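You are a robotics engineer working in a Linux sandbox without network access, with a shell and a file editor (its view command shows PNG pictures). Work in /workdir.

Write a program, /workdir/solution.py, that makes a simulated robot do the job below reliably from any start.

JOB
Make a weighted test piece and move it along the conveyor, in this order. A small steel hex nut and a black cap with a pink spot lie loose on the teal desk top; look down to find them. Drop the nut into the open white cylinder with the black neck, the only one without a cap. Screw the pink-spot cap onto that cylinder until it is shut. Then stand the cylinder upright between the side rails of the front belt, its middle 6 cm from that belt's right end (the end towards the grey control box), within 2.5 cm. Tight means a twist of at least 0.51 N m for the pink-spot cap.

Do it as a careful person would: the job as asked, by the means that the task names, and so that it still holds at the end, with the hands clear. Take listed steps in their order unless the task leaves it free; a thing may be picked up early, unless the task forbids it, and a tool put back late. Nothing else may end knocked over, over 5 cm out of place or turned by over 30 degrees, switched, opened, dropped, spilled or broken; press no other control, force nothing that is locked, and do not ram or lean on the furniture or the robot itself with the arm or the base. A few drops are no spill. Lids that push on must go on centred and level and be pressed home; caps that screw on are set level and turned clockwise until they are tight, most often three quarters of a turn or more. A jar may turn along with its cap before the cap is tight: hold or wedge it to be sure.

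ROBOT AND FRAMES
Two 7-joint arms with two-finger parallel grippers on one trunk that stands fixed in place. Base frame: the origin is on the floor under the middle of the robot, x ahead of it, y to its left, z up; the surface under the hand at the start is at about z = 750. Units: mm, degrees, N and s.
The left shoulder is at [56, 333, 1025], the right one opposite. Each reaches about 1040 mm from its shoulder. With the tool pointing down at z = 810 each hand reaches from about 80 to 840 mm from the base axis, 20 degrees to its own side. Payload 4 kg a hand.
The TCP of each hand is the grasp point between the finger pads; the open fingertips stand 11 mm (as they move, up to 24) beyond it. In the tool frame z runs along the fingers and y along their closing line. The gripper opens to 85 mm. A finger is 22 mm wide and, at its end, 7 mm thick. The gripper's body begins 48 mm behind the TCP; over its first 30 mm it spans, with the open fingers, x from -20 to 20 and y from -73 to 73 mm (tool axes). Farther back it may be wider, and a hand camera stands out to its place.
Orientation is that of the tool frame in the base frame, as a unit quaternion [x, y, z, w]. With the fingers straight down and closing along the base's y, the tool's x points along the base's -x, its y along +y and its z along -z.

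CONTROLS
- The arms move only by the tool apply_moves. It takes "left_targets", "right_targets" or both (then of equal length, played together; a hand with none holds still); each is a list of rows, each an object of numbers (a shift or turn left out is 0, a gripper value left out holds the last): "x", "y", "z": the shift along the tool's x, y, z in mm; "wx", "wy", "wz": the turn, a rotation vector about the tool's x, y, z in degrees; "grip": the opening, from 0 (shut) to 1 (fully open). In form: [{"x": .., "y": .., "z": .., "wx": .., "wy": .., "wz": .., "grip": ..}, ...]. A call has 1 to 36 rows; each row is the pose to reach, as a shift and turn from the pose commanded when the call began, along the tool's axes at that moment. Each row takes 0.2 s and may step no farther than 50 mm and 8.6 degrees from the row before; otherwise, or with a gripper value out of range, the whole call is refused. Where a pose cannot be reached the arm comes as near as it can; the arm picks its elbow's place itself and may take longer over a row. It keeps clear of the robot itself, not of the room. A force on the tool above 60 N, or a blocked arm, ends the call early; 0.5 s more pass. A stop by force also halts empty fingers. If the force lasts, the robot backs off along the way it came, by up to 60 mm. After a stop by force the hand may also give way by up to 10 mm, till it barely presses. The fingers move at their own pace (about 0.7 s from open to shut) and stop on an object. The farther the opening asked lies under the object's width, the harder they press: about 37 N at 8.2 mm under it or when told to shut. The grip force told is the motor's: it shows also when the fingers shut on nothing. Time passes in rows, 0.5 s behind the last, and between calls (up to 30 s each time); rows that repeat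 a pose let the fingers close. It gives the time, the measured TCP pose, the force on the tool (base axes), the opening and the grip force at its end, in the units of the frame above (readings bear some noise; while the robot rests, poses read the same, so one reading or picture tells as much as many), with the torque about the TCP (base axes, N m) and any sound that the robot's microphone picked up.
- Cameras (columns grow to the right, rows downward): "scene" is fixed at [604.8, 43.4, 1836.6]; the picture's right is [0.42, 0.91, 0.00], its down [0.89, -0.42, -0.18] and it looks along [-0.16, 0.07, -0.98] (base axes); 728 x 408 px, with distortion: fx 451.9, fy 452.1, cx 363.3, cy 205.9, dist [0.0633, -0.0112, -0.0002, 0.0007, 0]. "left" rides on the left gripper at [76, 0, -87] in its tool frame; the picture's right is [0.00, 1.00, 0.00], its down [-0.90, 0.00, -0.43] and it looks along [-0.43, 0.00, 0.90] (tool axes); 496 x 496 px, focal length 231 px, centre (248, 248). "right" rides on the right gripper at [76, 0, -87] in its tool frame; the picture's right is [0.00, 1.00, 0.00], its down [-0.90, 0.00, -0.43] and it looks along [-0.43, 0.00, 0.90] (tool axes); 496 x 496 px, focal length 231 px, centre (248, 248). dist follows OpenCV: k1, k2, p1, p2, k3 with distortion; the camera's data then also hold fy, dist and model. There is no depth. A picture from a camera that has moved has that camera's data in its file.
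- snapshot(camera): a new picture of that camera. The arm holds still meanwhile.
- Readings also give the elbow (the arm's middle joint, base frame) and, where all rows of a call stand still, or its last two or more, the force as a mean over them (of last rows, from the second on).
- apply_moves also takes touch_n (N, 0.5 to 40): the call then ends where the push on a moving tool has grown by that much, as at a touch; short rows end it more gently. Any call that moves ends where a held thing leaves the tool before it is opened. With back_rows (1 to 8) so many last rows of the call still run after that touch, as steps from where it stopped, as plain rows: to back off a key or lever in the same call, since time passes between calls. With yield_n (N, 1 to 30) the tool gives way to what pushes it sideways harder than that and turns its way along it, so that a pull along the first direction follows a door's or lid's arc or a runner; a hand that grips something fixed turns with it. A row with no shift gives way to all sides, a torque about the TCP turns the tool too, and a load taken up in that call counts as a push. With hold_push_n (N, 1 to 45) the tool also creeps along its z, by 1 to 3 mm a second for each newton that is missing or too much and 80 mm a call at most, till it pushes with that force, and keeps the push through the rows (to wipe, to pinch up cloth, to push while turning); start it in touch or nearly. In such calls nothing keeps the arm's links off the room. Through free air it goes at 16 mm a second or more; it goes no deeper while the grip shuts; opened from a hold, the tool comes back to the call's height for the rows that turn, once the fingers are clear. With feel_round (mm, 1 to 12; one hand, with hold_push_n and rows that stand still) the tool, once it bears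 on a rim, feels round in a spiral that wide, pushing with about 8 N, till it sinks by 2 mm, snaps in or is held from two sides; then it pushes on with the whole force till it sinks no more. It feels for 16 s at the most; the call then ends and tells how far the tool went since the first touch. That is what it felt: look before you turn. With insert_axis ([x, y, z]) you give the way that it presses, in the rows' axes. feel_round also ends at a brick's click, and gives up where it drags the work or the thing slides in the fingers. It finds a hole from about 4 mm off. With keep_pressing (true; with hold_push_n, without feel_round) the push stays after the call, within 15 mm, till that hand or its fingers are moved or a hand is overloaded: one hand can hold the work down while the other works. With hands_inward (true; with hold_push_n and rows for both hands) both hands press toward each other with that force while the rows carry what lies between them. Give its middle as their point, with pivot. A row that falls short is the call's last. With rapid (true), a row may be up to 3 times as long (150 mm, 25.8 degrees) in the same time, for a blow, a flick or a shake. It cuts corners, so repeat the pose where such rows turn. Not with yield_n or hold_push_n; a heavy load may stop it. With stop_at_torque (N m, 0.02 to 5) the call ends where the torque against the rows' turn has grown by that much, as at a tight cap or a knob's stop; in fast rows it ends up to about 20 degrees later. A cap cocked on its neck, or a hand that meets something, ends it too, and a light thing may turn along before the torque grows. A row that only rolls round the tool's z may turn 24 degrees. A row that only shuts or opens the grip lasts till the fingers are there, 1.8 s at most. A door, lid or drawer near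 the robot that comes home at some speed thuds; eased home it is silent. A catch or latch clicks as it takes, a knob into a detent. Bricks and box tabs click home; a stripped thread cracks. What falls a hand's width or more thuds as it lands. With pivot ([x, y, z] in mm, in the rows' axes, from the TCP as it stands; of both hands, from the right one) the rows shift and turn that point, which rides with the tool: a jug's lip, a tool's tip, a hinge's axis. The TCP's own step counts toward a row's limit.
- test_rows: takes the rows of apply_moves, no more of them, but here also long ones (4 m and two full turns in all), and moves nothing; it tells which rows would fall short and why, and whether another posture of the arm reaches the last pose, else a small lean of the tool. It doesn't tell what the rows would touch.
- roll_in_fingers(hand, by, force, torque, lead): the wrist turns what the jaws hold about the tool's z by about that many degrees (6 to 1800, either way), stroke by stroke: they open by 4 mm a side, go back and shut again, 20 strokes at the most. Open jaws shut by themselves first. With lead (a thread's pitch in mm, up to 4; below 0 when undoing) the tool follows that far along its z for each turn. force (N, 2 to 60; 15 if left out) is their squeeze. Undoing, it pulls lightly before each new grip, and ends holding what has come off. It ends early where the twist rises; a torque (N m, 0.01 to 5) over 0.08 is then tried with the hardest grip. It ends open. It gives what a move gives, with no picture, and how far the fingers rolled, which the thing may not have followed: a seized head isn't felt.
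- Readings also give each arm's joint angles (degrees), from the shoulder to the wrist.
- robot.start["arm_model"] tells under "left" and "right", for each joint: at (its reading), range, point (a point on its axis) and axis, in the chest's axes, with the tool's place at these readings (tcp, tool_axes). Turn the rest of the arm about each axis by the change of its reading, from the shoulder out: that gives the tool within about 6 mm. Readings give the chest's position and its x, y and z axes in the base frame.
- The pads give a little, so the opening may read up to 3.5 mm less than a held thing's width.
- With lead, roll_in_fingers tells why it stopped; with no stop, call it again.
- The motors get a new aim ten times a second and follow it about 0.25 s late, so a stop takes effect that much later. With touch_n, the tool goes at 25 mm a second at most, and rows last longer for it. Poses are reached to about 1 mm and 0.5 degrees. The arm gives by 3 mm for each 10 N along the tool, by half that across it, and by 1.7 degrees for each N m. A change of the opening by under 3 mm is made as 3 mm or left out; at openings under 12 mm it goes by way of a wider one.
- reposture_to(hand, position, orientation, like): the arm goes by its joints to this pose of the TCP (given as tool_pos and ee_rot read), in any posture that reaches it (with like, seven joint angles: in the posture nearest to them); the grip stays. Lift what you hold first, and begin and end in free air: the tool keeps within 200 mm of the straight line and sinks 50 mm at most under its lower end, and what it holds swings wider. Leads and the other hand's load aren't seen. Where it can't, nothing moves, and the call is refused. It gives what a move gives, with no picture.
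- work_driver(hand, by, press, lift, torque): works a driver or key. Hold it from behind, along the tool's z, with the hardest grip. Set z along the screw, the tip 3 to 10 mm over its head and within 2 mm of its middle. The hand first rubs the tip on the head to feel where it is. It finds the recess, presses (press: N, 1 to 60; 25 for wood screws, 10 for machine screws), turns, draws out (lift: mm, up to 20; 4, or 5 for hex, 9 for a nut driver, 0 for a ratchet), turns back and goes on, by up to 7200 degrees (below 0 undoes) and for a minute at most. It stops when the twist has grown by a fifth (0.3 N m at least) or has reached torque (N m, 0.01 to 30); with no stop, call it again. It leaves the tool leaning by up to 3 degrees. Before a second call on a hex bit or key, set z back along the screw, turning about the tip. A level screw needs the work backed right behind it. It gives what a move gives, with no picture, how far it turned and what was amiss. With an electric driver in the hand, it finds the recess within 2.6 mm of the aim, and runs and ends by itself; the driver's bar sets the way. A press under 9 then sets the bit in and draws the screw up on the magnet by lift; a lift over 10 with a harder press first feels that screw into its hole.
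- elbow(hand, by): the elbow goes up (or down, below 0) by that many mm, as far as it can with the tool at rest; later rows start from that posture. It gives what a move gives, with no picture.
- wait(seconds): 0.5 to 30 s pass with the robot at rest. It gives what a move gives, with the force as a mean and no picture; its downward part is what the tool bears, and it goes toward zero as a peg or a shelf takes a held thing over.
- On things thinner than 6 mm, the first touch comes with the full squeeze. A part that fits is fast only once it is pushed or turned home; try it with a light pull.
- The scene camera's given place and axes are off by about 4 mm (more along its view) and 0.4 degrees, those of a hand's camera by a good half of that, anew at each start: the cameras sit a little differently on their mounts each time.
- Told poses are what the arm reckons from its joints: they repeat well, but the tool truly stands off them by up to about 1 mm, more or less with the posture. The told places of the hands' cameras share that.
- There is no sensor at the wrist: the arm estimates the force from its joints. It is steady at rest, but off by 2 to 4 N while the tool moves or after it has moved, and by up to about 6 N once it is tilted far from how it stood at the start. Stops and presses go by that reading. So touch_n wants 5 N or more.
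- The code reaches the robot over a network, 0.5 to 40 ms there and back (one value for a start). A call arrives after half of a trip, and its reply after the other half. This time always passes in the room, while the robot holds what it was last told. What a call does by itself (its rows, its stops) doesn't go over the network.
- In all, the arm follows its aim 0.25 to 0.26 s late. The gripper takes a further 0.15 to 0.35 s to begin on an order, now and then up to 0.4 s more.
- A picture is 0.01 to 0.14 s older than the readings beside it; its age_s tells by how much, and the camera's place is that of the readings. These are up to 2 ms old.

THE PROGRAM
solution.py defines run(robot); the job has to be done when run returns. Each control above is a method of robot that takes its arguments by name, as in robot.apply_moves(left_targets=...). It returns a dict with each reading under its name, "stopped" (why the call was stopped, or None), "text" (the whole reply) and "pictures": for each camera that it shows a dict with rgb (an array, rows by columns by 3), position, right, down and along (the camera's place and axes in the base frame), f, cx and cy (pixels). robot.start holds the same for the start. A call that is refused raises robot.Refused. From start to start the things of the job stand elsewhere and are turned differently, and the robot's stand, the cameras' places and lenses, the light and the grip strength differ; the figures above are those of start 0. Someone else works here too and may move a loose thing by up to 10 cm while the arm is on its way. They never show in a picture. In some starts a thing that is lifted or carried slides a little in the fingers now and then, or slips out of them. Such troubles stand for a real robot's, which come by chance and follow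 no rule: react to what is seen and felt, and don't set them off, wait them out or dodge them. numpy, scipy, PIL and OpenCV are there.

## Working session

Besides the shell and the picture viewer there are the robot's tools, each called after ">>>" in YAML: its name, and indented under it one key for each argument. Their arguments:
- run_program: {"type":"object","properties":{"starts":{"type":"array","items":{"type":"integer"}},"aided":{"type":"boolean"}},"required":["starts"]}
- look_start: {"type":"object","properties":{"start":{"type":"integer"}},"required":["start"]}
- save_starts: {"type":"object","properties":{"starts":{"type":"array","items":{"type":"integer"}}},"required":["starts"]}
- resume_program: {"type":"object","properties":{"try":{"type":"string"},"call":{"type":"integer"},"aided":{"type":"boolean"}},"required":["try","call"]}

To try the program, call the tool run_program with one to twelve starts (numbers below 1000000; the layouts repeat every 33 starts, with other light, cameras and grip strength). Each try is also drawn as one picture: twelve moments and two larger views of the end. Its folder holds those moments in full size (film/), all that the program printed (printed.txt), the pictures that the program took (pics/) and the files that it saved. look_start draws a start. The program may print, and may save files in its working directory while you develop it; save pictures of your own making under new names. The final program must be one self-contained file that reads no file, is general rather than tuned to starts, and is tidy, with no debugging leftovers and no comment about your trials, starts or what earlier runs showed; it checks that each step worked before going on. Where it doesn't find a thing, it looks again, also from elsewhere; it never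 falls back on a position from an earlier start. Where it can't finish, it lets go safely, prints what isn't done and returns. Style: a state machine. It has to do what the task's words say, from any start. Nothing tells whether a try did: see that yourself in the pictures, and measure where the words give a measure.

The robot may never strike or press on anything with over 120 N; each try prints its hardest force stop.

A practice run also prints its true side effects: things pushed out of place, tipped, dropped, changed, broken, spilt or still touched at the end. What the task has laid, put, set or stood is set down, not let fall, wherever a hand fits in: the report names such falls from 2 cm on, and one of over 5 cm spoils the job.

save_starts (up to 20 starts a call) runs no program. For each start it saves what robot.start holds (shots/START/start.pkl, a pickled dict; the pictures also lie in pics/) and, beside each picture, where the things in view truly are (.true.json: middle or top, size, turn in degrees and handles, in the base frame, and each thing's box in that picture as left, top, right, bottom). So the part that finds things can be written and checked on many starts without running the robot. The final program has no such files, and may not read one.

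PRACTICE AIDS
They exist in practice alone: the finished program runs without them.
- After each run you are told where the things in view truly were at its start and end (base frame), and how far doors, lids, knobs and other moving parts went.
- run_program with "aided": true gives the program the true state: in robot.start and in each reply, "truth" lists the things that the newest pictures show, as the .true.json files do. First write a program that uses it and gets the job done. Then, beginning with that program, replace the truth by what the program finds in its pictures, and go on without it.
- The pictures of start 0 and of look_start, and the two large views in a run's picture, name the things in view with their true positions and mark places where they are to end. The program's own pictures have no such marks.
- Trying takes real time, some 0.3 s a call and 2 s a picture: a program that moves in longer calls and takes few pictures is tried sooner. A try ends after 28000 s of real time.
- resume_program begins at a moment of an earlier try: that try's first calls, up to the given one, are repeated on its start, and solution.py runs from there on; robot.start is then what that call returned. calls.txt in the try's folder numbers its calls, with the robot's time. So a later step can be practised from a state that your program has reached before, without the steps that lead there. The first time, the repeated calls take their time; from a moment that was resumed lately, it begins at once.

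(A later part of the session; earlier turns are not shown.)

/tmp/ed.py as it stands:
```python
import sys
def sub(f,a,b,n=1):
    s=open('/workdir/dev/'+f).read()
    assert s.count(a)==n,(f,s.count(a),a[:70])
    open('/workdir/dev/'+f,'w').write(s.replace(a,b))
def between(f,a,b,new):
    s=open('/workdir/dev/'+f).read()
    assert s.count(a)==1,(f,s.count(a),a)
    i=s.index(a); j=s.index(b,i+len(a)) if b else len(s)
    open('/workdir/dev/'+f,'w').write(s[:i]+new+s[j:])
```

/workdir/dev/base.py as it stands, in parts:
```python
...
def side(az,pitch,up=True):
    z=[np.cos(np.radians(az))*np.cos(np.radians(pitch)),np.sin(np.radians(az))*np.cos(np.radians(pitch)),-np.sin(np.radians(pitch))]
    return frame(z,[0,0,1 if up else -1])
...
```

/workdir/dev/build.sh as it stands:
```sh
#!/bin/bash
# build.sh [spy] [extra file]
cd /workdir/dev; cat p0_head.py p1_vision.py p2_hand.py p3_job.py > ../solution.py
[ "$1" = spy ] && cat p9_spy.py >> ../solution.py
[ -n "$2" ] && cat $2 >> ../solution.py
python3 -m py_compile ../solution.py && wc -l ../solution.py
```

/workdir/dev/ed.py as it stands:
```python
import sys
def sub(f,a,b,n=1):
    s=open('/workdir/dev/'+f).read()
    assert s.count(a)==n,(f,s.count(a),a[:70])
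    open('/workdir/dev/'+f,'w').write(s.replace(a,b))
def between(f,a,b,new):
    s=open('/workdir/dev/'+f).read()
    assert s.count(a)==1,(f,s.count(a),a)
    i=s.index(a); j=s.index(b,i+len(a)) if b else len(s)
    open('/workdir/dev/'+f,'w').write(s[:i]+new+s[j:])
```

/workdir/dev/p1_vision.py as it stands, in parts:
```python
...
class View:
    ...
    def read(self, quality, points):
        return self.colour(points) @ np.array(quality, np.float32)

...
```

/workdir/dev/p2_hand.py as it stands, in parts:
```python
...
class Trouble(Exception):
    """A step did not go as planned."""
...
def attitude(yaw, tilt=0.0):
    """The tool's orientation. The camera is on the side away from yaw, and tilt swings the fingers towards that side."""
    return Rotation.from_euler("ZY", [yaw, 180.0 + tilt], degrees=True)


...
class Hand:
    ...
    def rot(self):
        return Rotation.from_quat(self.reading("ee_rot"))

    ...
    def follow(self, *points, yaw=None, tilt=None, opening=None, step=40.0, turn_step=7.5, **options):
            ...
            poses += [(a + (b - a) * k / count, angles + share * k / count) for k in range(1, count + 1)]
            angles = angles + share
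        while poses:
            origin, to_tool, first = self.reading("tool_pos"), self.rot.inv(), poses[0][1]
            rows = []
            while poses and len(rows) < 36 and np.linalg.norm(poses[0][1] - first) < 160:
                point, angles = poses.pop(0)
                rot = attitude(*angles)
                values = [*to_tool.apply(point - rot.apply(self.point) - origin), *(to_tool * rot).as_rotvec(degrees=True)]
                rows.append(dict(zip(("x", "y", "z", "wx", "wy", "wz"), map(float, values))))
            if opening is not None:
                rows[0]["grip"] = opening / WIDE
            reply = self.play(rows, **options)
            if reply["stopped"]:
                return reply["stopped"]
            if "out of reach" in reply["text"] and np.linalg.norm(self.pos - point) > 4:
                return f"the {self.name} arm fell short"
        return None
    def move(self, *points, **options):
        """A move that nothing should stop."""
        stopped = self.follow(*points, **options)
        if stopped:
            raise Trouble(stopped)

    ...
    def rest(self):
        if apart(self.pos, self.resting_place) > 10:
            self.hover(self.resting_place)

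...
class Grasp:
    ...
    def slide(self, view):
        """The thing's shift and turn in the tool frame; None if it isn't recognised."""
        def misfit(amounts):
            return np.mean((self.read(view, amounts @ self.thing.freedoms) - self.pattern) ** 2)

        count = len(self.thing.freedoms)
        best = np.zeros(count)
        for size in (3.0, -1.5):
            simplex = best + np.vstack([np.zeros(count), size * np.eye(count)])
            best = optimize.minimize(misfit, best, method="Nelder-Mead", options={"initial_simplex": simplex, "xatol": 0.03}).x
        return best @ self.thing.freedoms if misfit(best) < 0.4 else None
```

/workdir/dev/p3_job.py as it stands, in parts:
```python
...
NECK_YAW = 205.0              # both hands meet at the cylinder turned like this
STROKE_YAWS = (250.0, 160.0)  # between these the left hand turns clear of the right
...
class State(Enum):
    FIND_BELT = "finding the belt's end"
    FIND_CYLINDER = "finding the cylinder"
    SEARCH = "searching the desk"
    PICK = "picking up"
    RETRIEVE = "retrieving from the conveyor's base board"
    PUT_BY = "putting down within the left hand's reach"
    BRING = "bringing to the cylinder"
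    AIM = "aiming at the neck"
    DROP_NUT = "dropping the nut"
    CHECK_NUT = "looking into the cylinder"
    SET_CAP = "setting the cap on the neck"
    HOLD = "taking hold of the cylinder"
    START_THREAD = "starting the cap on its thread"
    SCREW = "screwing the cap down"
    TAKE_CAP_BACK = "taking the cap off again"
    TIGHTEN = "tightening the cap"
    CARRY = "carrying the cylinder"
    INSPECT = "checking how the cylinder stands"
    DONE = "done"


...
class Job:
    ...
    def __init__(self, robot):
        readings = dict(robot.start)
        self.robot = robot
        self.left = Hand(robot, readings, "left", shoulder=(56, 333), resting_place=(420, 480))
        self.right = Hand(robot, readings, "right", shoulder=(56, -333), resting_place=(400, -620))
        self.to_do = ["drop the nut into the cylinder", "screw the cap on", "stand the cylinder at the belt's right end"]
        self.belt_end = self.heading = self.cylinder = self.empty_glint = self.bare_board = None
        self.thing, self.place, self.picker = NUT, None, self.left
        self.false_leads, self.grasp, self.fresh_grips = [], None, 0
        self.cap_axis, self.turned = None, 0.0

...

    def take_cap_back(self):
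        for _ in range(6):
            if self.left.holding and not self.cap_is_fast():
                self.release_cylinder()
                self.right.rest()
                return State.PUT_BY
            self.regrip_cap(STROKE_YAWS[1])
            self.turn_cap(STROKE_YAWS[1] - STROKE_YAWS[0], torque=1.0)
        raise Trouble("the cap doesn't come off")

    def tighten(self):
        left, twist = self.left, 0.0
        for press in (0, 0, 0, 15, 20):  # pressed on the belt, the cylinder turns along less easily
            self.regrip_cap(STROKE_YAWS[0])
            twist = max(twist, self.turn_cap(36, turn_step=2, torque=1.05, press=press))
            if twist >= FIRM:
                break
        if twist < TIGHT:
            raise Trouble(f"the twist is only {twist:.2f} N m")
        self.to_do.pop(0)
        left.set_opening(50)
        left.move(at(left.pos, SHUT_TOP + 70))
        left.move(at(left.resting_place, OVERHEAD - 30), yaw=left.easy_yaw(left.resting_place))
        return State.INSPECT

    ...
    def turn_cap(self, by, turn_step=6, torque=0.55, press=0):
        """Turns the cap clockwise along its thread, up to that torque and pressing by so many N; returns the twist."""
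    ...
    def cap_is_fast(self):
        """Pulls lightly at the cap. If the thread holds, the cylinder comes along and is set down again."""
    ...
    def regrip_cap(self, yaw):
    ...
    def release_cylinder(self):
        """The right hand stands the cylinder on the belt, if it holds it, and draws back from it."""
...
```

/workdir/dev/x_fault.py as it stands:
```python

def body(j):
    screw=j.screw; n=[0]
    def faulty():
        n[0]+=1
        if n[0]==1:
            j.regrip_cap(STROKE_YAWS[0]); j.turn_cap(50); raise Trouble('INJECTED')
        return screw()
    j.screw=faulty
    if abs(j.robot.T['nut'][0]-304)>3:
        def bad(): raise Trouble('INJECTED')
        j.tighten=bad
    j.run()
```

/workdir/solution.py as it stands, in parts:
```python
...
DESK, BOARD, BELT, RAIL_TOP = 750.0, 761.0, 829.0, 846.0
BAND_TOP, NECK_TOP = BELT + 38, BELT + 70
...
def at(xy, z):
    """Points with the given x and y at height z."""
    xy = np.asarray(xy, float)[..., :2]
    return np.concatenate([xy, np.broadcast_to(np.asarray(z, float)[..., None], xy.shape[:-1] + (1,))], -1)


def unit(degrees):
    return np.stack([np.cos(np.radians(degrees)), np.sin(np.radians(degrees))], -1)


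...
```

```bash
cd /workdir && cat -n dev/p1_vision.py; cat dev/lg.py; cat dev/p9_spy.py; ls; ls runs 2>/dev/null | tail
```

```text
     1	
     2	
     3	# ---------------------------------------------------------------- seeing
     4	
     5	ALL_ROUND, EIGHT_WAYS = np.arange(0.0, 360.0, 7.5), np.arange(0.0, 360.0, 45.0)
     6	LIGHT, PINK, GREEN, TEAL = (1 / 3, 1 / 3, 1 / 3), (1, -0.5, -0.5), (-0.5, 1, -0.5), (-1, 0.5, 0.5)
     7	
     8	
     9	class View:
    10	    """A picture that is read at places of the room. Colours are logarithms, so contrasts don't depend on the light."""
    11	
    12	    def __init__(self, picture, eye_shift=0.0):
    13	        self.picture = picture
    14	        self.eye = np.asarray(picture["position"], float) + eye_shift
    15	        self.axes = np.array([picture[key] for key in ("right", "down", "along")], float)
    16	        self.logs = np.log(np.asarray(picture["rgb"], np.float32) + 25)
    17	
    18	    def colour(self, points):
    19	        """The colours at these points; NaN outside the picture."""
    20	        camera = self.picture
    21	        x, y, depth = np.moveaxis((points - self.eye) @ self.axes.T, -1, 0)
    22	        depth = np.maximum(depth, np.hypot(x, y) / 1.6)
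    23	        x, y = x / depth, y / depth
    24	        k1, k2, p1, p2, k3 = camera.get("dist", np.zeros(5))
    25	        r2 = x * x + y * y
    26	        scale = 1 + r2 * (k1 + r2 * (k2 + r2 * k3))
    27	        x, y = x * scale + 2 * p1 * x * y + p2 * (r2 + 2 * x * x), y * scale + 2 * p2 * x * y + p1 * (r2 + 2 * y * y)
    28	        pixels = np.stack([camera["cx"] + camera["f"] * x, camera["cy"] + camera.get("fy", camera["f"]) * y], -1) - 0.5
    29	        count = pixels.size // 2
    30	        table = np.resize(pixels.astype(np.float32), (count // 1024 + 1, 1024, 2))
    31	        colours = cv2.remap(self.logs, table, None, cv2.INTER_LINEAR, borderValue=(np.nan,) * 3)
    32	        return colours.reshape(-1, 3)[:count].reshape(points.shape)
    33	
    34	    def read(self, quality, points):
    35	        return self.colour(points) @ np.array(quality, np.float32)
    36	
    37	    def contrast(self, quality, more, less, full=1.0):
    38	        """Mean lead in that quality of the first points over the second, -1 to 1; no pair counts for more than full."""
    39	        return np.tanh(np.nan_to_num(self.read(quality, more) - self.read(quality, less)) / full).mean(-1)
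    40	
    41	    def facing(self, places, angles):
    42	        """Angles round each place, counted from its side that faces the camera."""
    43	        return bearing(self.eye[:2] - places)[..., None] + angles
    44	
    45	
    46	def unlike(a, b):
    47	    """How far two colours differ; a mere shadow counts little."""
    48	    step = np.nan_to_num(a - b)
    49	    return np.linalg.norm(step - 0.75 * step.mean(-1, keepdims=True), axis=-1)
    50	
    51	
    52	def refine(score, place, reach=5):
    53	    """The best-scoring place within reach, and its score."""
    54	    for span, step in ((reach, 0.8), (0.8, 0.2)):
    55	        places = grid(place, span, step).reshape(-1, 2)
    56	        scores = score(places)
    57	        place = places[scores.argmax()]
    58	    return place, float(scores.max())
    59	
    60	
    61	def peaks(places, scores, least):
    62	    """The few best separate places of a lattice."""
    63	    scores = np.nan_to_num(scores, nan=-1.0)
    64	    tops = (scores == ndimage.maximum_filter(scores, 15)) & (scores > least)
    65	    return list(places[tops][np.argsort(-scores[tops])][:4])
    66	
    67	
    68	def nut_likeness(view, places):
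    69	    """A grey spot of the nut's size that shows a dark hole or lies on an even ground."""
    70	    z = DESK + NUT_HEIGHT
    71	    hole, face, around = (view.colour(ring(places, radius, z, EIGHT_WAYS)) for radius in (1.5, 6.0, 15.0))
    72	    spot, ground = face.mean(-2), np.median(around, -2)
    73	    uneven = np.sort(unlike(around, ground[..., None, :]), -1)[..., -2]
    74	    holed = (face @ LIGHT).min(-1) > np.maximum((hole @ LIGHT).mean(-1) + 0.35, ground @ LIGHT - 0.1)
    75	    plausible = (ground.max(-1) > math.log(80)) & (spot @ TEAL < ground @ TEAL) & (spot @ PINK < 0.15)
    76	    return np.where(plausible, unlike(spot, ground) - np.where(holed, 0.0, 1.2 * uneven), 0.0)
    77	
    78	
    79	def fit_nut(view, place):
    80	    """Place of the nut and the hand's yaws that take it by its flats; None if it isn't there."""
    81	    z = DESK + NUT_HEIGHT - 2.5  # the hole looks dark only under its chamfer
    82	    middle, score = refine(lambda places: view.contrast(
    83	        LIGHT, ring(places, 5.7, z, ALL_ROUND), ring(places, 2.8, z, ALL_ROUND)), place)
    84	    ground = np.median(view.colour(ring(place, 13.0, z, ALL_ROUND)), 0)
    85	    if score > 0.55:
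    86	        corners = unlike(view.colour(ring(middle, 0.54 * NUT_FLATS, z, ALL_ROUND)), ground)
    87	        return middle, bearing(corners @ unit(6 * ALL_ROUND)) / 6 + np.arange(0.0, 420.0, 60.0)
    88	    core = view.colour(ring(place, 3.0, z, ALL_ROUND)).mean(0)
    89	    if ground @ TEAL > 0.2 and unlike(core, ground) > 0.3 and nut_likeness(view, place) > 0.18:
    90	        return place, ALL_ROUND  # no hole shows: it stands on edge
    91	    return None
    92	
    93	
    94	def cap_likeness(view, places):
    95	    """A pink spot in a dark ring."""
    96	    z = DESK + CAP_HEIGHT
    97	    spot, rim, around = (view.colour(ring(places, radius, z, EIGHT_WAYS)) for radius in (5.0, 16.5, 30.0))
    98	    pink = np.median(spot @ PINK, -1) - np.maximum(np.median(rim @ PINK, -1), np.median(around @ PINK, -1))
    99	    dark = np.sort(np.minimum(around.max(-1), spot.max(-1)) - rim.max(-1), -1)[..., 1]
   100	    return np.minimum(2 * pink, dark)
   101	
   102	
   103	def shows_pink_spot(view, place, z):
   104	    """Whether the cap's top, a pink spot in a black rim, shows there."""
   105	    return view.contrast(PINK, ring(place, 5.0, z - 2, ALL_ROUND), ring(place, CAP_RADIUS - 1.5, z, ALL_ROUND)) > 0.08
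   106	
   107	
   108	def fit_cap(view, place):
   109	    """Place of the cap and the hand's yaws that can take it; None if it isn't there."""
   110	    def dark_outline(places):
   111	        near_side = (view.eye[:2] - place) @ unit(ALL_ROUND).T > CAP_RADIUS
   112	        z = np.where(near_side, DESK, DESK + CAP_HEIGHT) - 1.5  # its shadow and its rounded edge shift the outline
   113	        return view.contrast(LIGHT, *(ring(places, CAP_RADIUS + margin, z, ALL_ROUND) for margin in (1.2, -1.0)))
   114	
   115	    middle, score = refine(dark_outline, place)
   116	    return (middle, ALL_ROUND) if score > 0.22 and shows_pink_spot(view, middle, DESK + CAP_HEIGHT) else None
   117	
   118	
   119	def cylinder_likeness(view, places):
   120	    """A white band under a black shoulder and neck, standing on the belt."""
   121	    front = view.facing(places, np.arange(-60.0, 61.0, 30.0))
   122	    band = ring(places, BODY_RADIUS, BAND_TOP - 9, front)
   123	    return np.minimum(view.contrast(LIGHT, band, ring(places, BODY_RADIUS - 2, BAND_TOP + 6, front)),
   124	                      view.contrast(LIGHT, band, ring(places, MOUTH_RADIUS, NECK_TOP - 8, front)))
   125	
   126	
   127	def band_edges(view, places):
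   128	    """How well the upper edge and the two sides of the white band fit."""
   129	    front = view.facing(places, np.arange(-70.0, 71.0, 5.0))
   130	    sides, z = view.facing(places, np.repeat([-84.0, 84.0], 6)), np.tile(np.linspace(BELT + 12, BAND_TOP - 4, 6), 2)
   131	    return (view.contrast(LIGHT, *(ring(places, BODY_RADIUS + d, BAND_TOP - d, front) for d in (0.7, -0.7))),
   132	            view.contrast(LIGHT, *(ring(places, BODY_RADIUS + d, z, sides) for d in (-1.0, 1.0))))
   133	
   134	
   135	def open_cylinder_edges(view, places):
   136	    """The fit of band and mouth, for a view from above."""
   137	    mouth = view.contrast(LIGHT, *(ring(places, MOUTH_RADIUS + d, NECK_TOP, ALL_ROUND) for d in (0.8, -0.8)), 0.5)
   138	    return (band_edges(view, places)[0] + mouth) / 2
   139	
   140	
   141	def side_edges(view, places):
   142	    """The fit of the band, for a view from the side."""
   143	    upper, sides = band_edges(view, places)
   144	    return 0.7 * upper + 0.3 * sides
   145	
   146	
   147	def find_cylinder(view, places, edges, least):
   148	    """Where among these places the cylinder stands upright, or None."""
   149	    fits = [refine(lambda near: edges(view, near), place, 6)
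   150	            for place in peaks(places, cylinder_likeness(view, places), 0.3)]
   151	    place, score = max(fits, key=lambda fit: fit[1], default=(None, 0.0))
   152	    return place if score > least else None
   153	
   154	
   155	def belt_end_likeness(view, ends, heading):
   156	    """Green plates on both sides, as only the front belt's right end has them, and purple rails running on from there."""
   157	    def points(along, across):
   158	        along, across = np.broadcast_arrays(np.asarray(along, float), across)
   159	        return at(ends[..., None, :] + along[:, None] * unit(heading) + across[:, None] * unit(heading - 90), RAIL_TOP)
   160	
   161	    plate, tail = np.linspace(PLATE_FROM + 8, PLATE_TO - 8, 4), PLATE_TO - np.array([6, 6, 28, 28])
   162	    rail = PLATE_TO + np.linspace(20, 200, 6)
   163	    scores = []
   164	    for side in (-PLATE_SIDE, PLATE_SIDE):
   165	        pairs = ((points(plate, side), points(plate, 0.0)),
   166	                 (points(tail, side), points(tail, side + np.array([-5, 5, -5, 5]))),
   167	                 (points([PLATE_FROM + 5, PLATE_TO - 2], side), points([PLATE_FROM - 7, PLATE_TO + 2], side)),
   168	                 (points(rail, side), points(rail, side - math.copysign(5.5, side))))
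   169	        scores.append(sum(view.contrast(GREEN, *pair, 0.3) for pair in pairs) / len(pairs))
   170	    return np.mean(scores, 0) - np.ptp(scores, 0) / 3
   171	
   172	
   173	def find_belt_end(view, near, reach, least):
   174	    """The middle of the front belt's right end and the heading of the belt from there, or None."""
   175	    ends = grid(near, reach, 2.5).reshape(-1, 2)
   176	    green = [view.read(GREEN, at(ends + (side, PLATE_FROM + 20), RAIL_TOP)) for side in (-PLATE_SIDE, 0, PLATE_SIDE)]
   177	    ends = ends[np.minimum(green[0], green[2]) > green[1] + 0.05]
   178	    if not len(ends):
   179	        return None
   180	    headings = np.arange(70.0, 110.1, 1.0)
   181	    scores = np.array([belt_end_likeness(view, ends, heading) for heading in headings])
   182	    row, column = np.unravel_index(scores.argmax(), scores.shape)
   183	    end, score = refine(lambda places: belt_end_likeness(view, places, headings[row]), ends[column], 3)
   184	    return (end, headings[row]) if score > least else None
   185	
   186	
   187	def crowding(view, place, yaw, opening):
   188	    """The share of the ground under and beside the fingers that isn't bare."""
   189	    ground = np.median(view.colour(ring(place, opening / 2, DESK, ALL_ROUND)), 0)
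   190	    spots = grid((opening / 2 + 14, 0), (14, 12), 4).reshape(-1, 2) @ unit(np.array([yaw + 90, yaw]))
   191	    return np.mean(unlike(view.colour(at(place + np.vstack([spots, -spots]), DESK + 5)), ground) > 0.35)
   192	
   193	
   194	def find_newcomer(view, earlier, ground):
   195	    """Where on this 1 mm lattice of ground points something lies that the earlier view from there lacks, or None."""
   196	    now, then = (each.colour(ground + (0, 0, 5)) for each in (view, earlier))
   197	    now -= np.nanmedian(now - then, (0, 1))
   198	    now -= ndimage.gaussian_filter(np.nan_to_num(now - then).clip(-0.25, 0.25), (8, 8, 0))  # soft shadows and glare
   199	    least, most = (bound(then, (3, 3, 1)) for bound in (ndimage.minimum_filter, ndimage.maximum_filter))
   200	    change = np.nan_to_num(np.abs(now - np.clip(now, least, most))).mean(-1)
   201	    change = ndimage.gaussian_filter(np.minimum(change, 0.6), 4)
   202	    if change.max() < 0.09:
   203	        return None
   204	    blobs, _ = ndimage.label(change > 0.6 * change.max())
   205	    return ground[blobs == blobs.flat[change.argmax()]].mean(0)[:2]
   206	
   207	
   208	def nut_glint(view, cylinder):
   209	    """Seen from straight above: how much lighter the lightest part of the cylinder's floor is than the darkest."""
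   210	    places = grid(cylinder, 14, 1).reshape(-1, 2)
   211	    light = view.read(LIGHT, at(places[np.linalg.norm(places - cylinder, axis=1) < 14], BELT + 10))
   212	    return float(np.subtract(*np.percentile(light, [94, 10])))
#!/usr/bin/env python3
# lg.py run from to [fields: q T] 
import sys,glob,re
d=sorted(glob.glob('/workdir/runs/'+sys.argv[1]+('' if 'start' in sys.argv[1] else '*')))[-1]; a,b=int(sys.argv[2]),int(sys.argv[3]); keep=sys.argv[4:] 
n=0;lastT=None
for l in open(d+'/log.txt'):
    l=l.rstrip(); m=re.match(r'#(\d+)',l)
    if m: n=int(m[1])
    if not a<=n<=b: continue
    if ' | ' in l or '| |' in l:
        p=l.split('|'); h=p[0]
        if 'q' not in keep: h=re.sub(r'q \[.*?\] ','',h)
        if 'Tz' not in keep: h=re.sub(r'Tz \S+ \S+ ','',h)
        T=' '.join(x for x in re.findall(r'\w+\[.*?\]',p[1]) if x[:3] in keep)
        l=h+(T if T!=lastT else '')+p[2][:130]; lastT=T
        l=re.sub(r'stopped in row (\d+) \(\w+ hand\): ',r'r\1 ',l); l=re.sub(r'; the comm.*','',l); l=l.replace(', ',',').replace('the force on the tool changed by as much as was asked','TOUCH').replace(' t0','').replace(' t-0','')
    print(l[:400])


# ======== dev only
import json, sys as _sys
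class Spy:
    def __init__(s, robot):
        s.r=robot; s.start=robot.start; s.Refused=robot.Refused; s.T={}; s.n=0; s.calls=0; s.last=robot.start; s.note(robot.start); s.f=open('log.txt','w')
    def note(s,r):
        for t in r.get('truth',[]):
            n={'nut':'nut','pink-spot cap':'cap','pink-topped cylinder':'cyl','front belt right end':'goal'}.get(t['name'])
            if n: s.T[n]=(t.get('centre') or t['top'])+[t['yaw'],t.get('tilt',0)]
    def who(s):
        f=_sys._getframe(); out=[]
        while f:
            if isinstance(f.f_locals.get('self'),Job) and f.f_code.co_name not in('run','<genexpr>'): out.append(f.f_code.co_name)
            f=f.f_back
        return out[-1] if out else '?'
    def log(s,*a): print(*a,file=s.f,flush=True)
    def snapshot(s,camera):
        r=s.r.snapshot(camera=camera); s.note(r); p=r['pictures'][camera]; s.calls+=1
        f=f'd{s.n:02d}_{s.who()}_{camera}'; s.n+=1; s.log(f'#{s.calls} SNAP',f)
        cv2.imwrite(f+'.png',p['rgb'][...,::-1])
        d={k:(v.tolist() if hasattr(v,'tolist') else v) for k,v in p.items() if k!='rgb'}; d['T']=s.T
        if camera!='scene':
            h=getattr(s.job,camera); d.update(tcp=list(s.last[camera+'_tool_pos']),rot=list(s.last[camera+'_ee_rot']),opening=s.last[camera+'_opening'],shift=h.rot.apply(h.eye_error).tolist(),point=list(map(float,h.point)))
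        d['thing']=s.job.thing.name
        for k in ('place','cylinder','belt_end','heading'):
            v=getattr(s.job,k); d[k]=None if v is None else np.asarray(v).tolist()
        json.dump(d,open(f+'.json','w')); return r
    def __getattr__(s,name):
        def call(**kw):
            s.calls+=1
            try: r=s.last=getattr(s.r,name)(**kw)
            except s.Refused as e: s.log('REFUSED',name,e); raise
            s.note(r); h=kw.get('hand') or ('right' if 'right_targets' in kw else 'left'); H=getattr(s.job,h); H.readings.update(r)
            s.log(f'#{s.calls}',r['clock'],s.who(),name[0]+h[0].upper(),np.round(H.pos,1).tolist(),f'y{H.yaw:.0f} t{H.tilt:.0f}','F',[round(x) for x in r[h+'_force']],'Tz',r['left_wrist_torque'][2],r['right_wrist_torque'][2],'o',r[h+'_opening'],round(r[h+'_finger_force']),'q',[round(x) for x in r[h+'_joint angles']],'|',*[f"{n}{[round(x) for x in s.T[n]]}" for n in ('nut','cap','cyl') if n in s.T],'|',r['stopped'] or '',{k:v for k,v in r.items() if not k.startswith(('left_','right_','chest','left joints','right joints','stop')) and k not in ('text','truth','pictures','clock')} or '')
            return r
        return call
def run(robot):
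    s=Spy(robot); s.job=Job(s)
    import builtins
    globals()['print']=lambda *a,**k:(builtins.print(*a,**k) if 'file' in k else (builtins.print(*a),s.log('PRINT',*a)))
    def tap(owner,name):
        f=owner[name] if isinstance(owner,dict) else getattr(owner,name)
        def g(*a,**k):
            r=f(*a,**k); s.log('TAP',name,None if r is None else np.round(np.array(r,float),2).tolist()); return r
        owner.__setitem__(name,g) if isinstance(owner,dict) else setattr(owner,name,g)
    tap(Grasp,'slide'); tap(Job,'turn_cap'); tap(Hand,'sight'); tap(globals(),'nut_glint'); tap(globals(),'find_newcomer')
    globals().get('body',Job.run)(s.job)
    j=s.job; s.log('END',j.left.eye_error,j.right.eye_error,j.belt_end,j.heading,j.cylinder,j.turned,s.T)
__pycache__
dev
pics
runs
shots
solution.py
start0
summ.py
029_start4
029_start7
030_start15
030_start3
030_start4
031_start15
031_start20
031_start3
032_start0
032_start5
```

```bash
cd /workdir && grep -n "take_cap_back\|PRINT" runs/032_start0/log.txt | head -3 | cut -c1-100; python3 dev/lg.py 032_start0 85 150 cap cyl
```

```text
95:PRINT Trouble while screwing the cap down: INJECTED.
96:#87 134.2 take_cap_back aL [649.5, 289.2, 893.5] y200 t0 F [2, 1, -6] Tz 0.01 0.51 o 37.2 36 q [7
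97:#88 135.5 take_cap_back aL [649.3, 289.7, 897.3] y200 t0 F [3, 0, -10] Tz -0.04 0.46 o 37.2 37 q 
#85 130.6 regrip_cap aL [649.0,289.2,890.1] y250 F [-2,0,-1] o 37.2 36 cap[649,288,898,-27,0] cyl[649,288,864,-89,0]
#86 132.9 turn_cap aL [648.6,289.2,889.7] y200 F [1,1,-2] o 37.2 37 cap[649,289,897,-77,0] cyl[649,289,864,-89,0]
TAP turn_cap -0.02
PRINT Trouble while screwing the cap down: INJECTED.
#87 134.2 take_cap_back aL [649.5,289.2,893.5] y200 F [2,1,-6] o 37.2 36 cap[649,289,901,-77,0] cyl[649,289,868,-89,0]
#88 135.5 take_cap_back aL [649.3,289.7,897.3] y200 F [3,0,-10] o 37.2 37 cap[649,289,905,-77,0] cyl[649,289,872,-89,0]
#89 138.7 take_cap_back aL [649.4,288.8,889.7] y200 F [-1,0,-1] o 37.2 36 cap[649,288,897,-77,0] cyl[649,288,864,-89,0] r13 TOUCH
#90 139.8 take_cap_back aL [648.5,289.2,889.7] y200 F [-1,0,-2] o 50.2 0 cap[650,288,897,-77,0] cyl[650,288,864,-89,0]
#91 141.5 take_cap_back aL [648.3,289.5,889.3] y160 F [-1,2,-1] o 50.2 0 cap[650,288,897,-76,0] cyl[649,288,864,-89,0]
#92 143.3 take_cap_back aL [648.2,289.1,889.5] y160 F [-1,2,-1] o 37.2 37 
#93 147.0 take_cap_back aL [648.6,288.1,890.5] y250 F [-2,-2,-2] o 37.2 37 cap[649,289,898,13,0] cyl[649,289,864,-89,0]
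TAP turn_cap -0.1
#94 148.3 take_cap_back aL [648.2,288.8,894.4] y250 F [1,-2,-4] o 37.2 36 cap[649,290,902,13,1] cyl[649,290,868,-89,0]
#95 149.6 take_cap_back aL [648.0,289.1,897.7] y250 F [1,-1,-8] o 37.2 37 cap[649,290,905,13,1] cyl[649,290,871,-89,1]
#96 152.9 take_cap_back aL [648.6,288.0,890.4] y250 F [1,-3,-3] o 37.2 36 cap[649,289,898,13,0] cyl[649,289,864,-89,0] r14 TOUCH
#97 154.0 take_cap_back aL [648.3,289.4,890.2] y250 F [-1,0,-1] o 50.2 0 cap[650,289,898,13,0] cyl[650,288,864,-89,0]
#98 156.9 take_cap_back aL [648.3,288.9,889.9] y160 F [-1,0,-1] o 50.2 0 cap[649,289,898,13,0] cyl[649,289,864,-89,0]
#99 158.0 take_cap_back aL [648.3,289.0,890.0] y160 F [-1,1,-2] o 37.2 37 
#100 161.7 take_cap_back aL [647.8,288.7,890.7] y250 F [0,1,0] o 37.2 37 cap[648,289,899,104,0] cyl[649,289,864,-89,0]
TAP turn_cap 0.11
#101 163.0 take_cap_back aL [648.1,288.5,896.6] y250 F [-1,2,-2] o 37.2 37 cap[649,289,905,104,1] cyl[649,289,864,-89,0]
#102 164.9 take_cap_back aR [649.2,288.9,830.2] y205 t85 F [2,-1,3] o 38.8 37 cap[649,289,905,104,1] cyl[650,289,864,-89,0]
#103 166.6 take_cap_back aR [648.6,288.9,829.3] y205 t84 F [4,0,-4] o 85.1 0 cap[649,289,904,104,1] cyl[650,289,864,-89,0]
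#104 167.9 take_cap_back aR [603.2,267.2,836.0] y205 t84 F [3,0,-5] o 85.1 0 
#105 169.0 take_cap_back aR [618.5,278.7,983.9] y205 t84 F [0,0,-10] o 85.1 1 cap[651,288,908,103,0] cyl[650,289,864,-89,0]
REFUSED reposture_to it found no way there; nothing moved
PRINT Trouble while taking the cap off again: the right arm refused a move: it found no way there; nothing moved.
#107 170.3 take_cap_back aL [649.2,288.3,902.4] y250 F [5,0,-2] o 37.2 36 cap[650,289,911,103,0] cyl[650,289,864,-89,0]
#108 171.6 take_cap_back aL [649.3,288.1,906.9] y250 F [5,0,-3] o 37.2 36 cap[650,288,915,103,0] cyl[650,289,864,-89,0]
#109 174.9 take_cap_back aL [648.8,288.2,897.1] y250 F [2,0,0] o 37.2 37 cap[649,288,905,103,0] cyl[650,289,864,-89,0] r14 TOUCH (hand on the other arm)
#110 176.0 take_cap_back aL [648.2,288.2,896.3] y250 F [4,1,-3] o 50.2 0 cap[650,289,898,105,0] cyl[650,289,864,-89,0]
#111 178.9 take_cap_back aL [649.4,290.8,890.8] y161 F [5,2,-2] o 50.2 0 
#112 179.6 take_cap_back aL [648.5,290.3,890.6] y160 F [7,4,-2] o 50.2 0 
#113 180.3 take_cap_back aL [648.4,289.7,890.5] y160 F [8,6,-2] o 50.2 0 
#114 181.9 take_cap_back aL [648.3,288.1,891.6] y160 F [7,3,1] o 37.2 36 cap[649,288,898,105,0] cyl[649,288,864,-89,0]
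#115 186.0 take_cap_back aL [648.1,290.0,891.5] y249 F [6,6,2] o 37.2 36 cap[649,291,898,-167,0] cyl[649,291,864,0,0]
TAP turn_cap -0.64
#116 187.3 take_cap_back aL [647.8,290.5,893.9] y249 F [6,6,-5] o 37.2 36 cap[648,291,900,-167,0] cyl[648,291,866,0,0]
#117 188.7 take_cap_back aL [647.5,290.5,898.1] y249 F [6,5,-8] o 37.2 37 cap[648,291,905,-167,0] cyl[648,291,871,0,0]
#118 191.3 take_cap_back aL [648.9,292.4,891.6] y248 F [0,4,-1] o 37.2 37 cap[649,293,898,-167,0] cyl[649,293,864,-1,0] r11 TOUCH (hand on the other arm)
#119 192.4 take_cap_back aL [649.0,292.1,889.6] y248 F [1,4,-2] o 50.2 0 
#120 195.3 take_cap_back aL [649.1,288.4,892.0] y161 F [3,1,-3] o 50.2 0 
#121 196.0 take_cap_back aL [648.3,289.1,890.7] y160 F [3,0,-1] o 50.2 0 
#122 197.6 take_cap_back aL [647.7,288.1,891.7] y160 F [2,0,1] o 37.2 37 cap[647,288,898,-168,0] cyl[647,288,864,-1,0]
#123 201.3 take_cap_back aL [646.3,288.0,891.6] y250 F [1,0,1] o 37.2 37 cap[646,287,898,-78,0] cyl[646,287,864,88,0]
TAP turn_cap -0.29
#124 202.6 take_cap_back aL [646.0,287.8,896.1] y250 F [-2,1,-1] o 37.2 36 cap[646,287,903,-78,0] cyl[646,287,869,88,0]
#125 203.9 take_cap_back aL [646.2,287.9,902.4] y250 F [0,2,-1] o 37.2 36 cap[646,287,909,-78,0] cyl[646,287,875,88,0]
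#126 205.2 take_cap_back aR [569.7,257.1,1001.5] y206 t84 F [4,0,-5] o 85.1 0 
#127 205.9 take_cap_back aR [570.1,257.4,989.2] y206 t84 F [3,0,-4] o 85.1 0 
#128 209.0 take_cap_back rR [742.4,-330.0,1067.7] y180 t84 F [4,1,-2] o 85.1 0 
#129 216.7 take_cap_back rR [400.3,-620.1,1046.8] y140 F [1,0,0] o 85.1 0 
#130 218.6 put_by aL [477.6,249.5,924.2] y250 F [-1,0,-3] o 37.2 37 cap[478,248,931,-78,0] cyl[477,249,897,88,0]
#131 224.1 put_by aL [478.6,249.0,812.9] y250 F [0,1,0] o 37.2 37 cap[478,248,819,-78,0] cyl[478,248,785,88,0] r13 TOUCH
#132 224.8 put_by aL [478.8,249.2,842.4] y250 F [0,2,-1] o 37.2 37 cap[479,248,849,-78,0] cyl[479,248,815,88,0]
PRINT Trouble while putting down within the left hand's reach: something is in the way.
#133 226.1 put_by aL [477.6,249.2,924.1] y250 F [-1,3,-1] o 37.2 37 cap[478,248,931,-78,0] cyl[478,248,896,88,0]
#134 231.6 put_by aL [478.4,249.2,812.8] y250 F [-3,1,-1] o 37.2 37 cap[479,248,819,-78,0] cyl[478,248,785,88,0] r13 TOUCH
#135 232.3 put_by aL [478.2,249.5,842.9] y250 F [-1,2,-2] o 37.2 37 cap[478,248,849,-78,0] cyl[478,249,815,88,0]
PRINT Trouble while putting down within the left hand's reach: something is in the way.
#136 233.6 put_by aL [478.3,249.8,923.7] y250 F [-1,2,-3] o 37.2 37 cap[478,249,930,-78,0] cyl[478,249,896,88,0]
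#137 239.0 put_by aL [477.7,248.6,812.7] y250 F [-2,0,1] o 37.2 36 cap[478,248,819,-78,0] cyl[478,248,785,88,0] r13 TOUCH
#138 239.7 put_by aL [477.7,248.7,842.2] y250 F [0,1,-2] o 37.2 37 cap[478,248,849,-78,0] cyl[478,248,815,88,0]
PRINT Trouble while putting down within the left hand's reach: something is in the way.
#139 241.0 put_by aL [477.9,248.6,924.2] y250 F [-1,2,-2] o 37.2 37 cap[478,248,931,-78,0] cyl[477,248,897,88,0]
#140 246.5 put_by aL [479.4,248.8,812.4] y250 F [-1,3,1] o 37.2 37 cap[479,248,819,-78,0] cyl[479,248,785,88,0] r13 TOUCH
#141 247.2 put_by aL [478.3,249.0,842.5] y250 F [-2,0,-1] o 37.2 37 cap[478,248,849,-78,0] cyl[478,248,815,88,0]
PRINT Trouble while putting down within the left hand's reach: something is in the way.
#142 248.5 put_by aL [478.4,248.6,924.3] y250 F [-1,2,-3] o 37.2 36 cap[478,248,931,-78,0] cyl[478,248,897,88,0]
#143 254.0 put_by aL [479.1,249.3,812.7] y250 F [-1,2,0] o 37.2 37 cap[479,248,819,-78,0] cyl[479,248,785,88,0] r13 TOUCH
#144 254.7 put_by aL [478.9,249.3,843.0] y250 F [-2,2,-3] o 37.2 36 cap[479,248,849,-78,0] cyl[479,248,815,88,0]
PRINT Trouble while putting down within the left hand's reach: something is in the way.
#145 256.0 put_by aL [478.0,249.1,923.7] y250 F [0,1,-2] o 37.2 37 cap[478,248,930,-78,1] cyl[478,248,896,88,1]
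#146 261.5 put_by aL [479.1,249.7,812.5] y250 F [-1,2,0] o 37.2 37 cap[479,249,819,-78,0] cyl[479,249,785,88,0] r13 TOUCH
#147 262.2 put_by aL [478.5,249.9,842.2] y250 F [-3,1,-3] o 37.2 36 cap[478,249,849,-78,1] cyl[478,249,815,88,1]
PRINT Trouble while putting down within the left hand's reach: something is in the way.
#148 263.5 put_by aL [478.4,248.8,924.4] y250 F [-2,0,-2] o 37.2 37 cap[478,248,931,-78,0] cyl[478,248,897,88,0]
#149 269.0 put_by aL [478.5,249.1,812.8] y250 F [-2,2,-1] o 37.2 37 cap[478,248,819,-78,0] cyl[478,248,785,88,0] r13 TOUCH
#150 269.7 put_by aL [478.1,249.4,842.3] y250 F [0,2,-3] o 37.2 37 cap[478,248,849,-78,0] cyl[478,249,815,88,0]
PRINT Trouble while putting down within the left hand's reach: something is in the way.
```

```bash
cd /workdir && cat > /tmp/e.py <<'EOF'
exec(open('/workdir/dev/ed.py').read())
between('p3_job.py','    def take_cap_back(self):','    def tighten(self):','''    def take_cap_back(self):
        for _ in range(6):
            if self.left.holding and not self.cap_is_fast():
                return State.PART_HANDS
            self.regrip_cap(STROKE_YAWS[1])
            self.turn_cap(STROKE_YAWS[1] - STROKE_YAWS[0], torque=1.0)
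        raise Trouble("the cap doesn't come off")

    def part_hands(self):
        self.left.move(at(self.left.pos, NECK_TOP + 10), step=10)
        self.left.move(at(self.left.pos, NECK_TOP + 25), yaw=NECK_YAW)
        if self.right.sideways:
            self.release_cylinder()
            self.right.move(at(self.cylinder + 170 * unit(NECK_YAW), BELT + 120))
        self.right.rest()
        return State.PUT_BY

''')
sub('p3_job.py','''    TIGHTEN = "tightening the cap"
''','''    PART_HANDS = "taking both hands off the cylinder"
    TIGHTEN = "tightening the cap"
''')
sub('p3_job.py','''        self.to_do = ["drop the nut into the cylinder", "screw the cap on", "stand the cylinder at the belt's right end"]
''','''        self.to_do = ["drop the nut into the cylinder", "screw the cap on", "stand the cylinder at the belt's end"]
''')
sub('p1_vision.py','''"""Green plates on both sides, as only the front belt's right end has them, and purple rails running on from there."""''','''"""Green plates on both sides, as only the front belt's right end has them, and purple rails beyond them."""''')
sub('p2_hand.py','''"""The tool's orientation. The camera is on the side away from yaw, and tilt swings the fingers towards that side."""''','''"""The tool's orientation. The camera is on the side away from yaw; tilt swings the fingers to that side."""''')
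sub('p2_hand.py','''                values = [*to_tool.apply(point - rot.apply(self.point) - origin), *(to_tool * rot).as_rotvec(degrees=True)]
''','''                shift = to_tool.apply(point - rot.apply(self.point) - origin)
                values = [*shift, *(to_tool * rot).as_rotvec(degrees=True)]
''')
sub('p2_hand.py','''            simplex = best + np.vstack([np.zeros(count), size * np.eye(count)])
            best = optimize.minimize(misfit, best, method="Nelder-Mead", options={"initial_simplex": simplex, "xatol": 0.03}).x
''','''            options = {"initial_simplex": best + np.vstack([np.zeros(count), size * np.eye(count)]), "xatol": 0.03}
            best = optimize.minimize(misfit, best, method="Nelder-Mead", options=options).x
''')
EOF
python3 /tmp/e.py && dev/build.sh && awk 'length>120{print FILENAME": "FNR}' solution.py; dev/build.sh spy x_fault.py
```

```text
1055 ../solution.py
1118 ../solution.py
```

>>> run_program:
  starts: [0]
  aided: true

```text
start 0: the program ran to its end; ended at 346 s after 183 calls; force stops 0; side effects: none; picture: runs/033_start0/film.png
truly, at the start (base frame, mm): nut middle [304.0, -63.0, 754.0], turned 73.0 degrees; pink-topped cylinder middle [650.0, 289.0, 864.0], turned -90.0 degrees; front belt right end top [648.0, -130.0, 829.0], turned -90.0 degrees; pink-spot cap middle [470.0, -70.0, 756.0], turned -90.0 degrees; front drive wheel middle [640.0, -166.0, 801.0], turned to 0.0 degrees (shut 0.0, open 360.0); sensor lead middle [634.0, -178.0, 759.0]; speed table note middle [569.0, -271.0, 751.0], its own corners [[516.0, -221.0, 750.0], [516.0, -321.0, 750.0], [621.0, -321.0, 750.0], [621.0, -221.0, 750.0]], 100% lying open; front belt selector middle [546.0, -372.0, 802.0],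 turned to 0.0 degrees (shut -45.0, open 45.0); power switch middle [609.0, -360.0, 796.0], turned to 11.0 degrees (shut -11.0, open 11.0); control lead middle [729.0, -187.0, 788.0]; pin note middle [661.0, -261.0, 750.0], its own corners [[637.0, -220.0, 750.0], [656.0, -308.0, 750.0], [686.0, -301.0, 750.0], [667.0, -213.0, 750.0]], 100% lying open; rear belt selector middle [546.0, -438.0, 802.0], turned to 0.0 degrees (shut -45.0, open 45.0)
truly, at the end (base frame, mm): nut middle [650.0, -128.0, 837.0], turned 127.0 degrees; pink-topped cylinder middle [650.0, -127.0, 864.0], turned -112.0 degrees; front belt right end top [648.0, -130.0, 829.0], turned -90.0 degrees; pink-spot cap middle [650.0, -127.0, 896.0], turned 125.0 degrees; front drive wheel middle [640.0, -166.0, 801.0], turned to 0.0 degrees (shut 0.0, open 360.0); sensor lead middle [634.0, -178.0, 759.0]; control lead middle [729.0, -187.0, 788.0]; speed table note middle [569.0, -271.0, 751.0], its own corners [[516.0, -221.0, 750.0], [516.0, -321.0, 750.0], [621.0, -321.0, 750.0], [621.0, -221.0, 750.0]], 100% lying open; pin note middle [661.0, -261.0, 750.0], its own corners [[637.0, -220.0, 750.0], [656.0, -308.0, 750.0], [686.0, -301.0, 750.0], [667.0, -213.0, 750.0]], 100% lying open; front belt selector middle [546.0, -372.0, 802.0], turned to 0.0 degrees (shut -45.0, open 45.0); rear belt selector middle [546.0, -438.0, 802.0], turned to 0.0 degrees (shut -45.0, open 45.0); wiring list middle [807.0, -256.0, 750.0], turned -87.0 degrees; rear drive wheel middle [893.0, -154.0, 801.0], turned to 0.0 degrees (shut 0.0, open 360.0); front idler wheel middle [641.0, 309.0, 801.0], turned to 0.0 degrees (shut 0.0, open 360.0); jog button middle [609.0, -485.0, 794.0], slid to -0.0 (shut 0.0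, open 3.0); mains cord middle [725.0, -428.0, 757.0]
truly, parts that move: front drive wheel turns from 0 (shut) to 360 (open) degrees: 0 at the start, 0 to 0 on the way, 0 at the end; front belt selector turns from -45 (shut) to 45 (open) degrees: 0 at the start, 0 to 0 on the way, 0 at the end; power switch turns from -11 (shut) to 11 (open) degrees: 11 at the start, 11 to 11 on the way, 11 at the end; rear belt selector turns from -45 (shut) to 45 (open) degrees: 0 at the start, 0 to 0 on the way, 0 at the end; front idler wheel turns from 0 (shut) to 360 (open) degrees: 0 at the start, 0 to 0 on the way, 0 at the end; jog button slides from 0 (shut) to 3 (open) mm: -0 at the start, -0 to -0 on the way, -0 at the end; rear drive wheel turns from 0 (shut) to 360 (open) degrees: 0 at the start, 0 to 0 on the way, 0 at the end; mode dial turns from 0 (shut) to 60 (open) degrees: 0 at the start, 0 to 0 on the way, 0 at the end
Trouble while screwing the cap down: INJECTED.
The test piece is made and stands at the belt's right end.
```

```bash
cd /workdir && cat > /tmp/e.py <<'EOF'
exec(open('/workdir/dev/ed.py').read())
sub('p3_job.py','''            raise Trouble(f"the twist is only {twist:.2f} N m")
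''','''            raise Trouble(f"the twist is only {twist:.2f} N m")
        print(f"The cap is tight, at {twist:.2f} N m.")
''')
EOF
python3 /tmp/e.py && dev/build.sh && cp solution.py dev/clean_v2.py; python3 -m pyflakes solution.py 2>&1 | head; cat dev/sum.py; head -5 runs/033_start0/calls.txt | cut -c1-300
```

```text
1056 ../solution.py
python3.13: No module named pyflakes
#!/usr/bin/env python3
import sys,glob,re,ast
for d in sorted(glob.glob('/workdir/runs/'+sys.argv[1]+'*')):
    L=open(d+'/log.txt').read().split('\n'); print('==',d[14:])
    taps={}
    for l in L:
        if l.startswith('TAP'): taps.setdefault(l.split()[1],[]).append(l.split(None,2)[2].replace(', ',','))
    print(' ; '.join(k+' '+' '.join(v) for k,v in taps.items()))
    T=lambda l,n:(lambda m: m and ast.literal_eval(m[1]))(re.search(n+r'(\[.*?\])',l))
    dn=[l for l in L if ' drop_nut a' in l]
    if dn and T(dn[-1],'nut'): print(' drop',re.search(r'\[.*?\]',dn[-2])[0],T(dn[-2],'nut'),T(dn[-2],'cyl'),'->',T(dn[-1],'nut'),T(dn[-1],'cyl'))
    sc=[l for l in L if ' set_cap a' in l]
    if sc: print(' set',re.search(r'\[.*?\]',sc[-1])[0],T(sc[-1],'cap'),T(sc[-1],'cyl'),'felt' if any('first touch' in l for l in L) else '')
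    e=[l for l in L if l.startswith('END')]
    if e:
        s=re.sub(r'(\.\d)\d+(?!e)',r'\1',e[0].split('{')[0]); t=ast.literal_eval('{'+e[0].split('{',1)[1])
        rel=''
        if sc and T(sc[-1],'cap'): rel='REL %d'%((T(sc[-1],'cap')[3]-T(sc[-1],'cyl')[3]-t['cap'][3]+t['cyl'][3])%360)
        print(' ',re.sub(r'\s+',' ',s),rel,t.get('goal'),t.get('cyl'))
1 7.9 s reposture_to
2 16.9 s reposture_to
3 18.9 s apply_moves
4 18.9 s snapshot
5 21.2 s apply_moves
```

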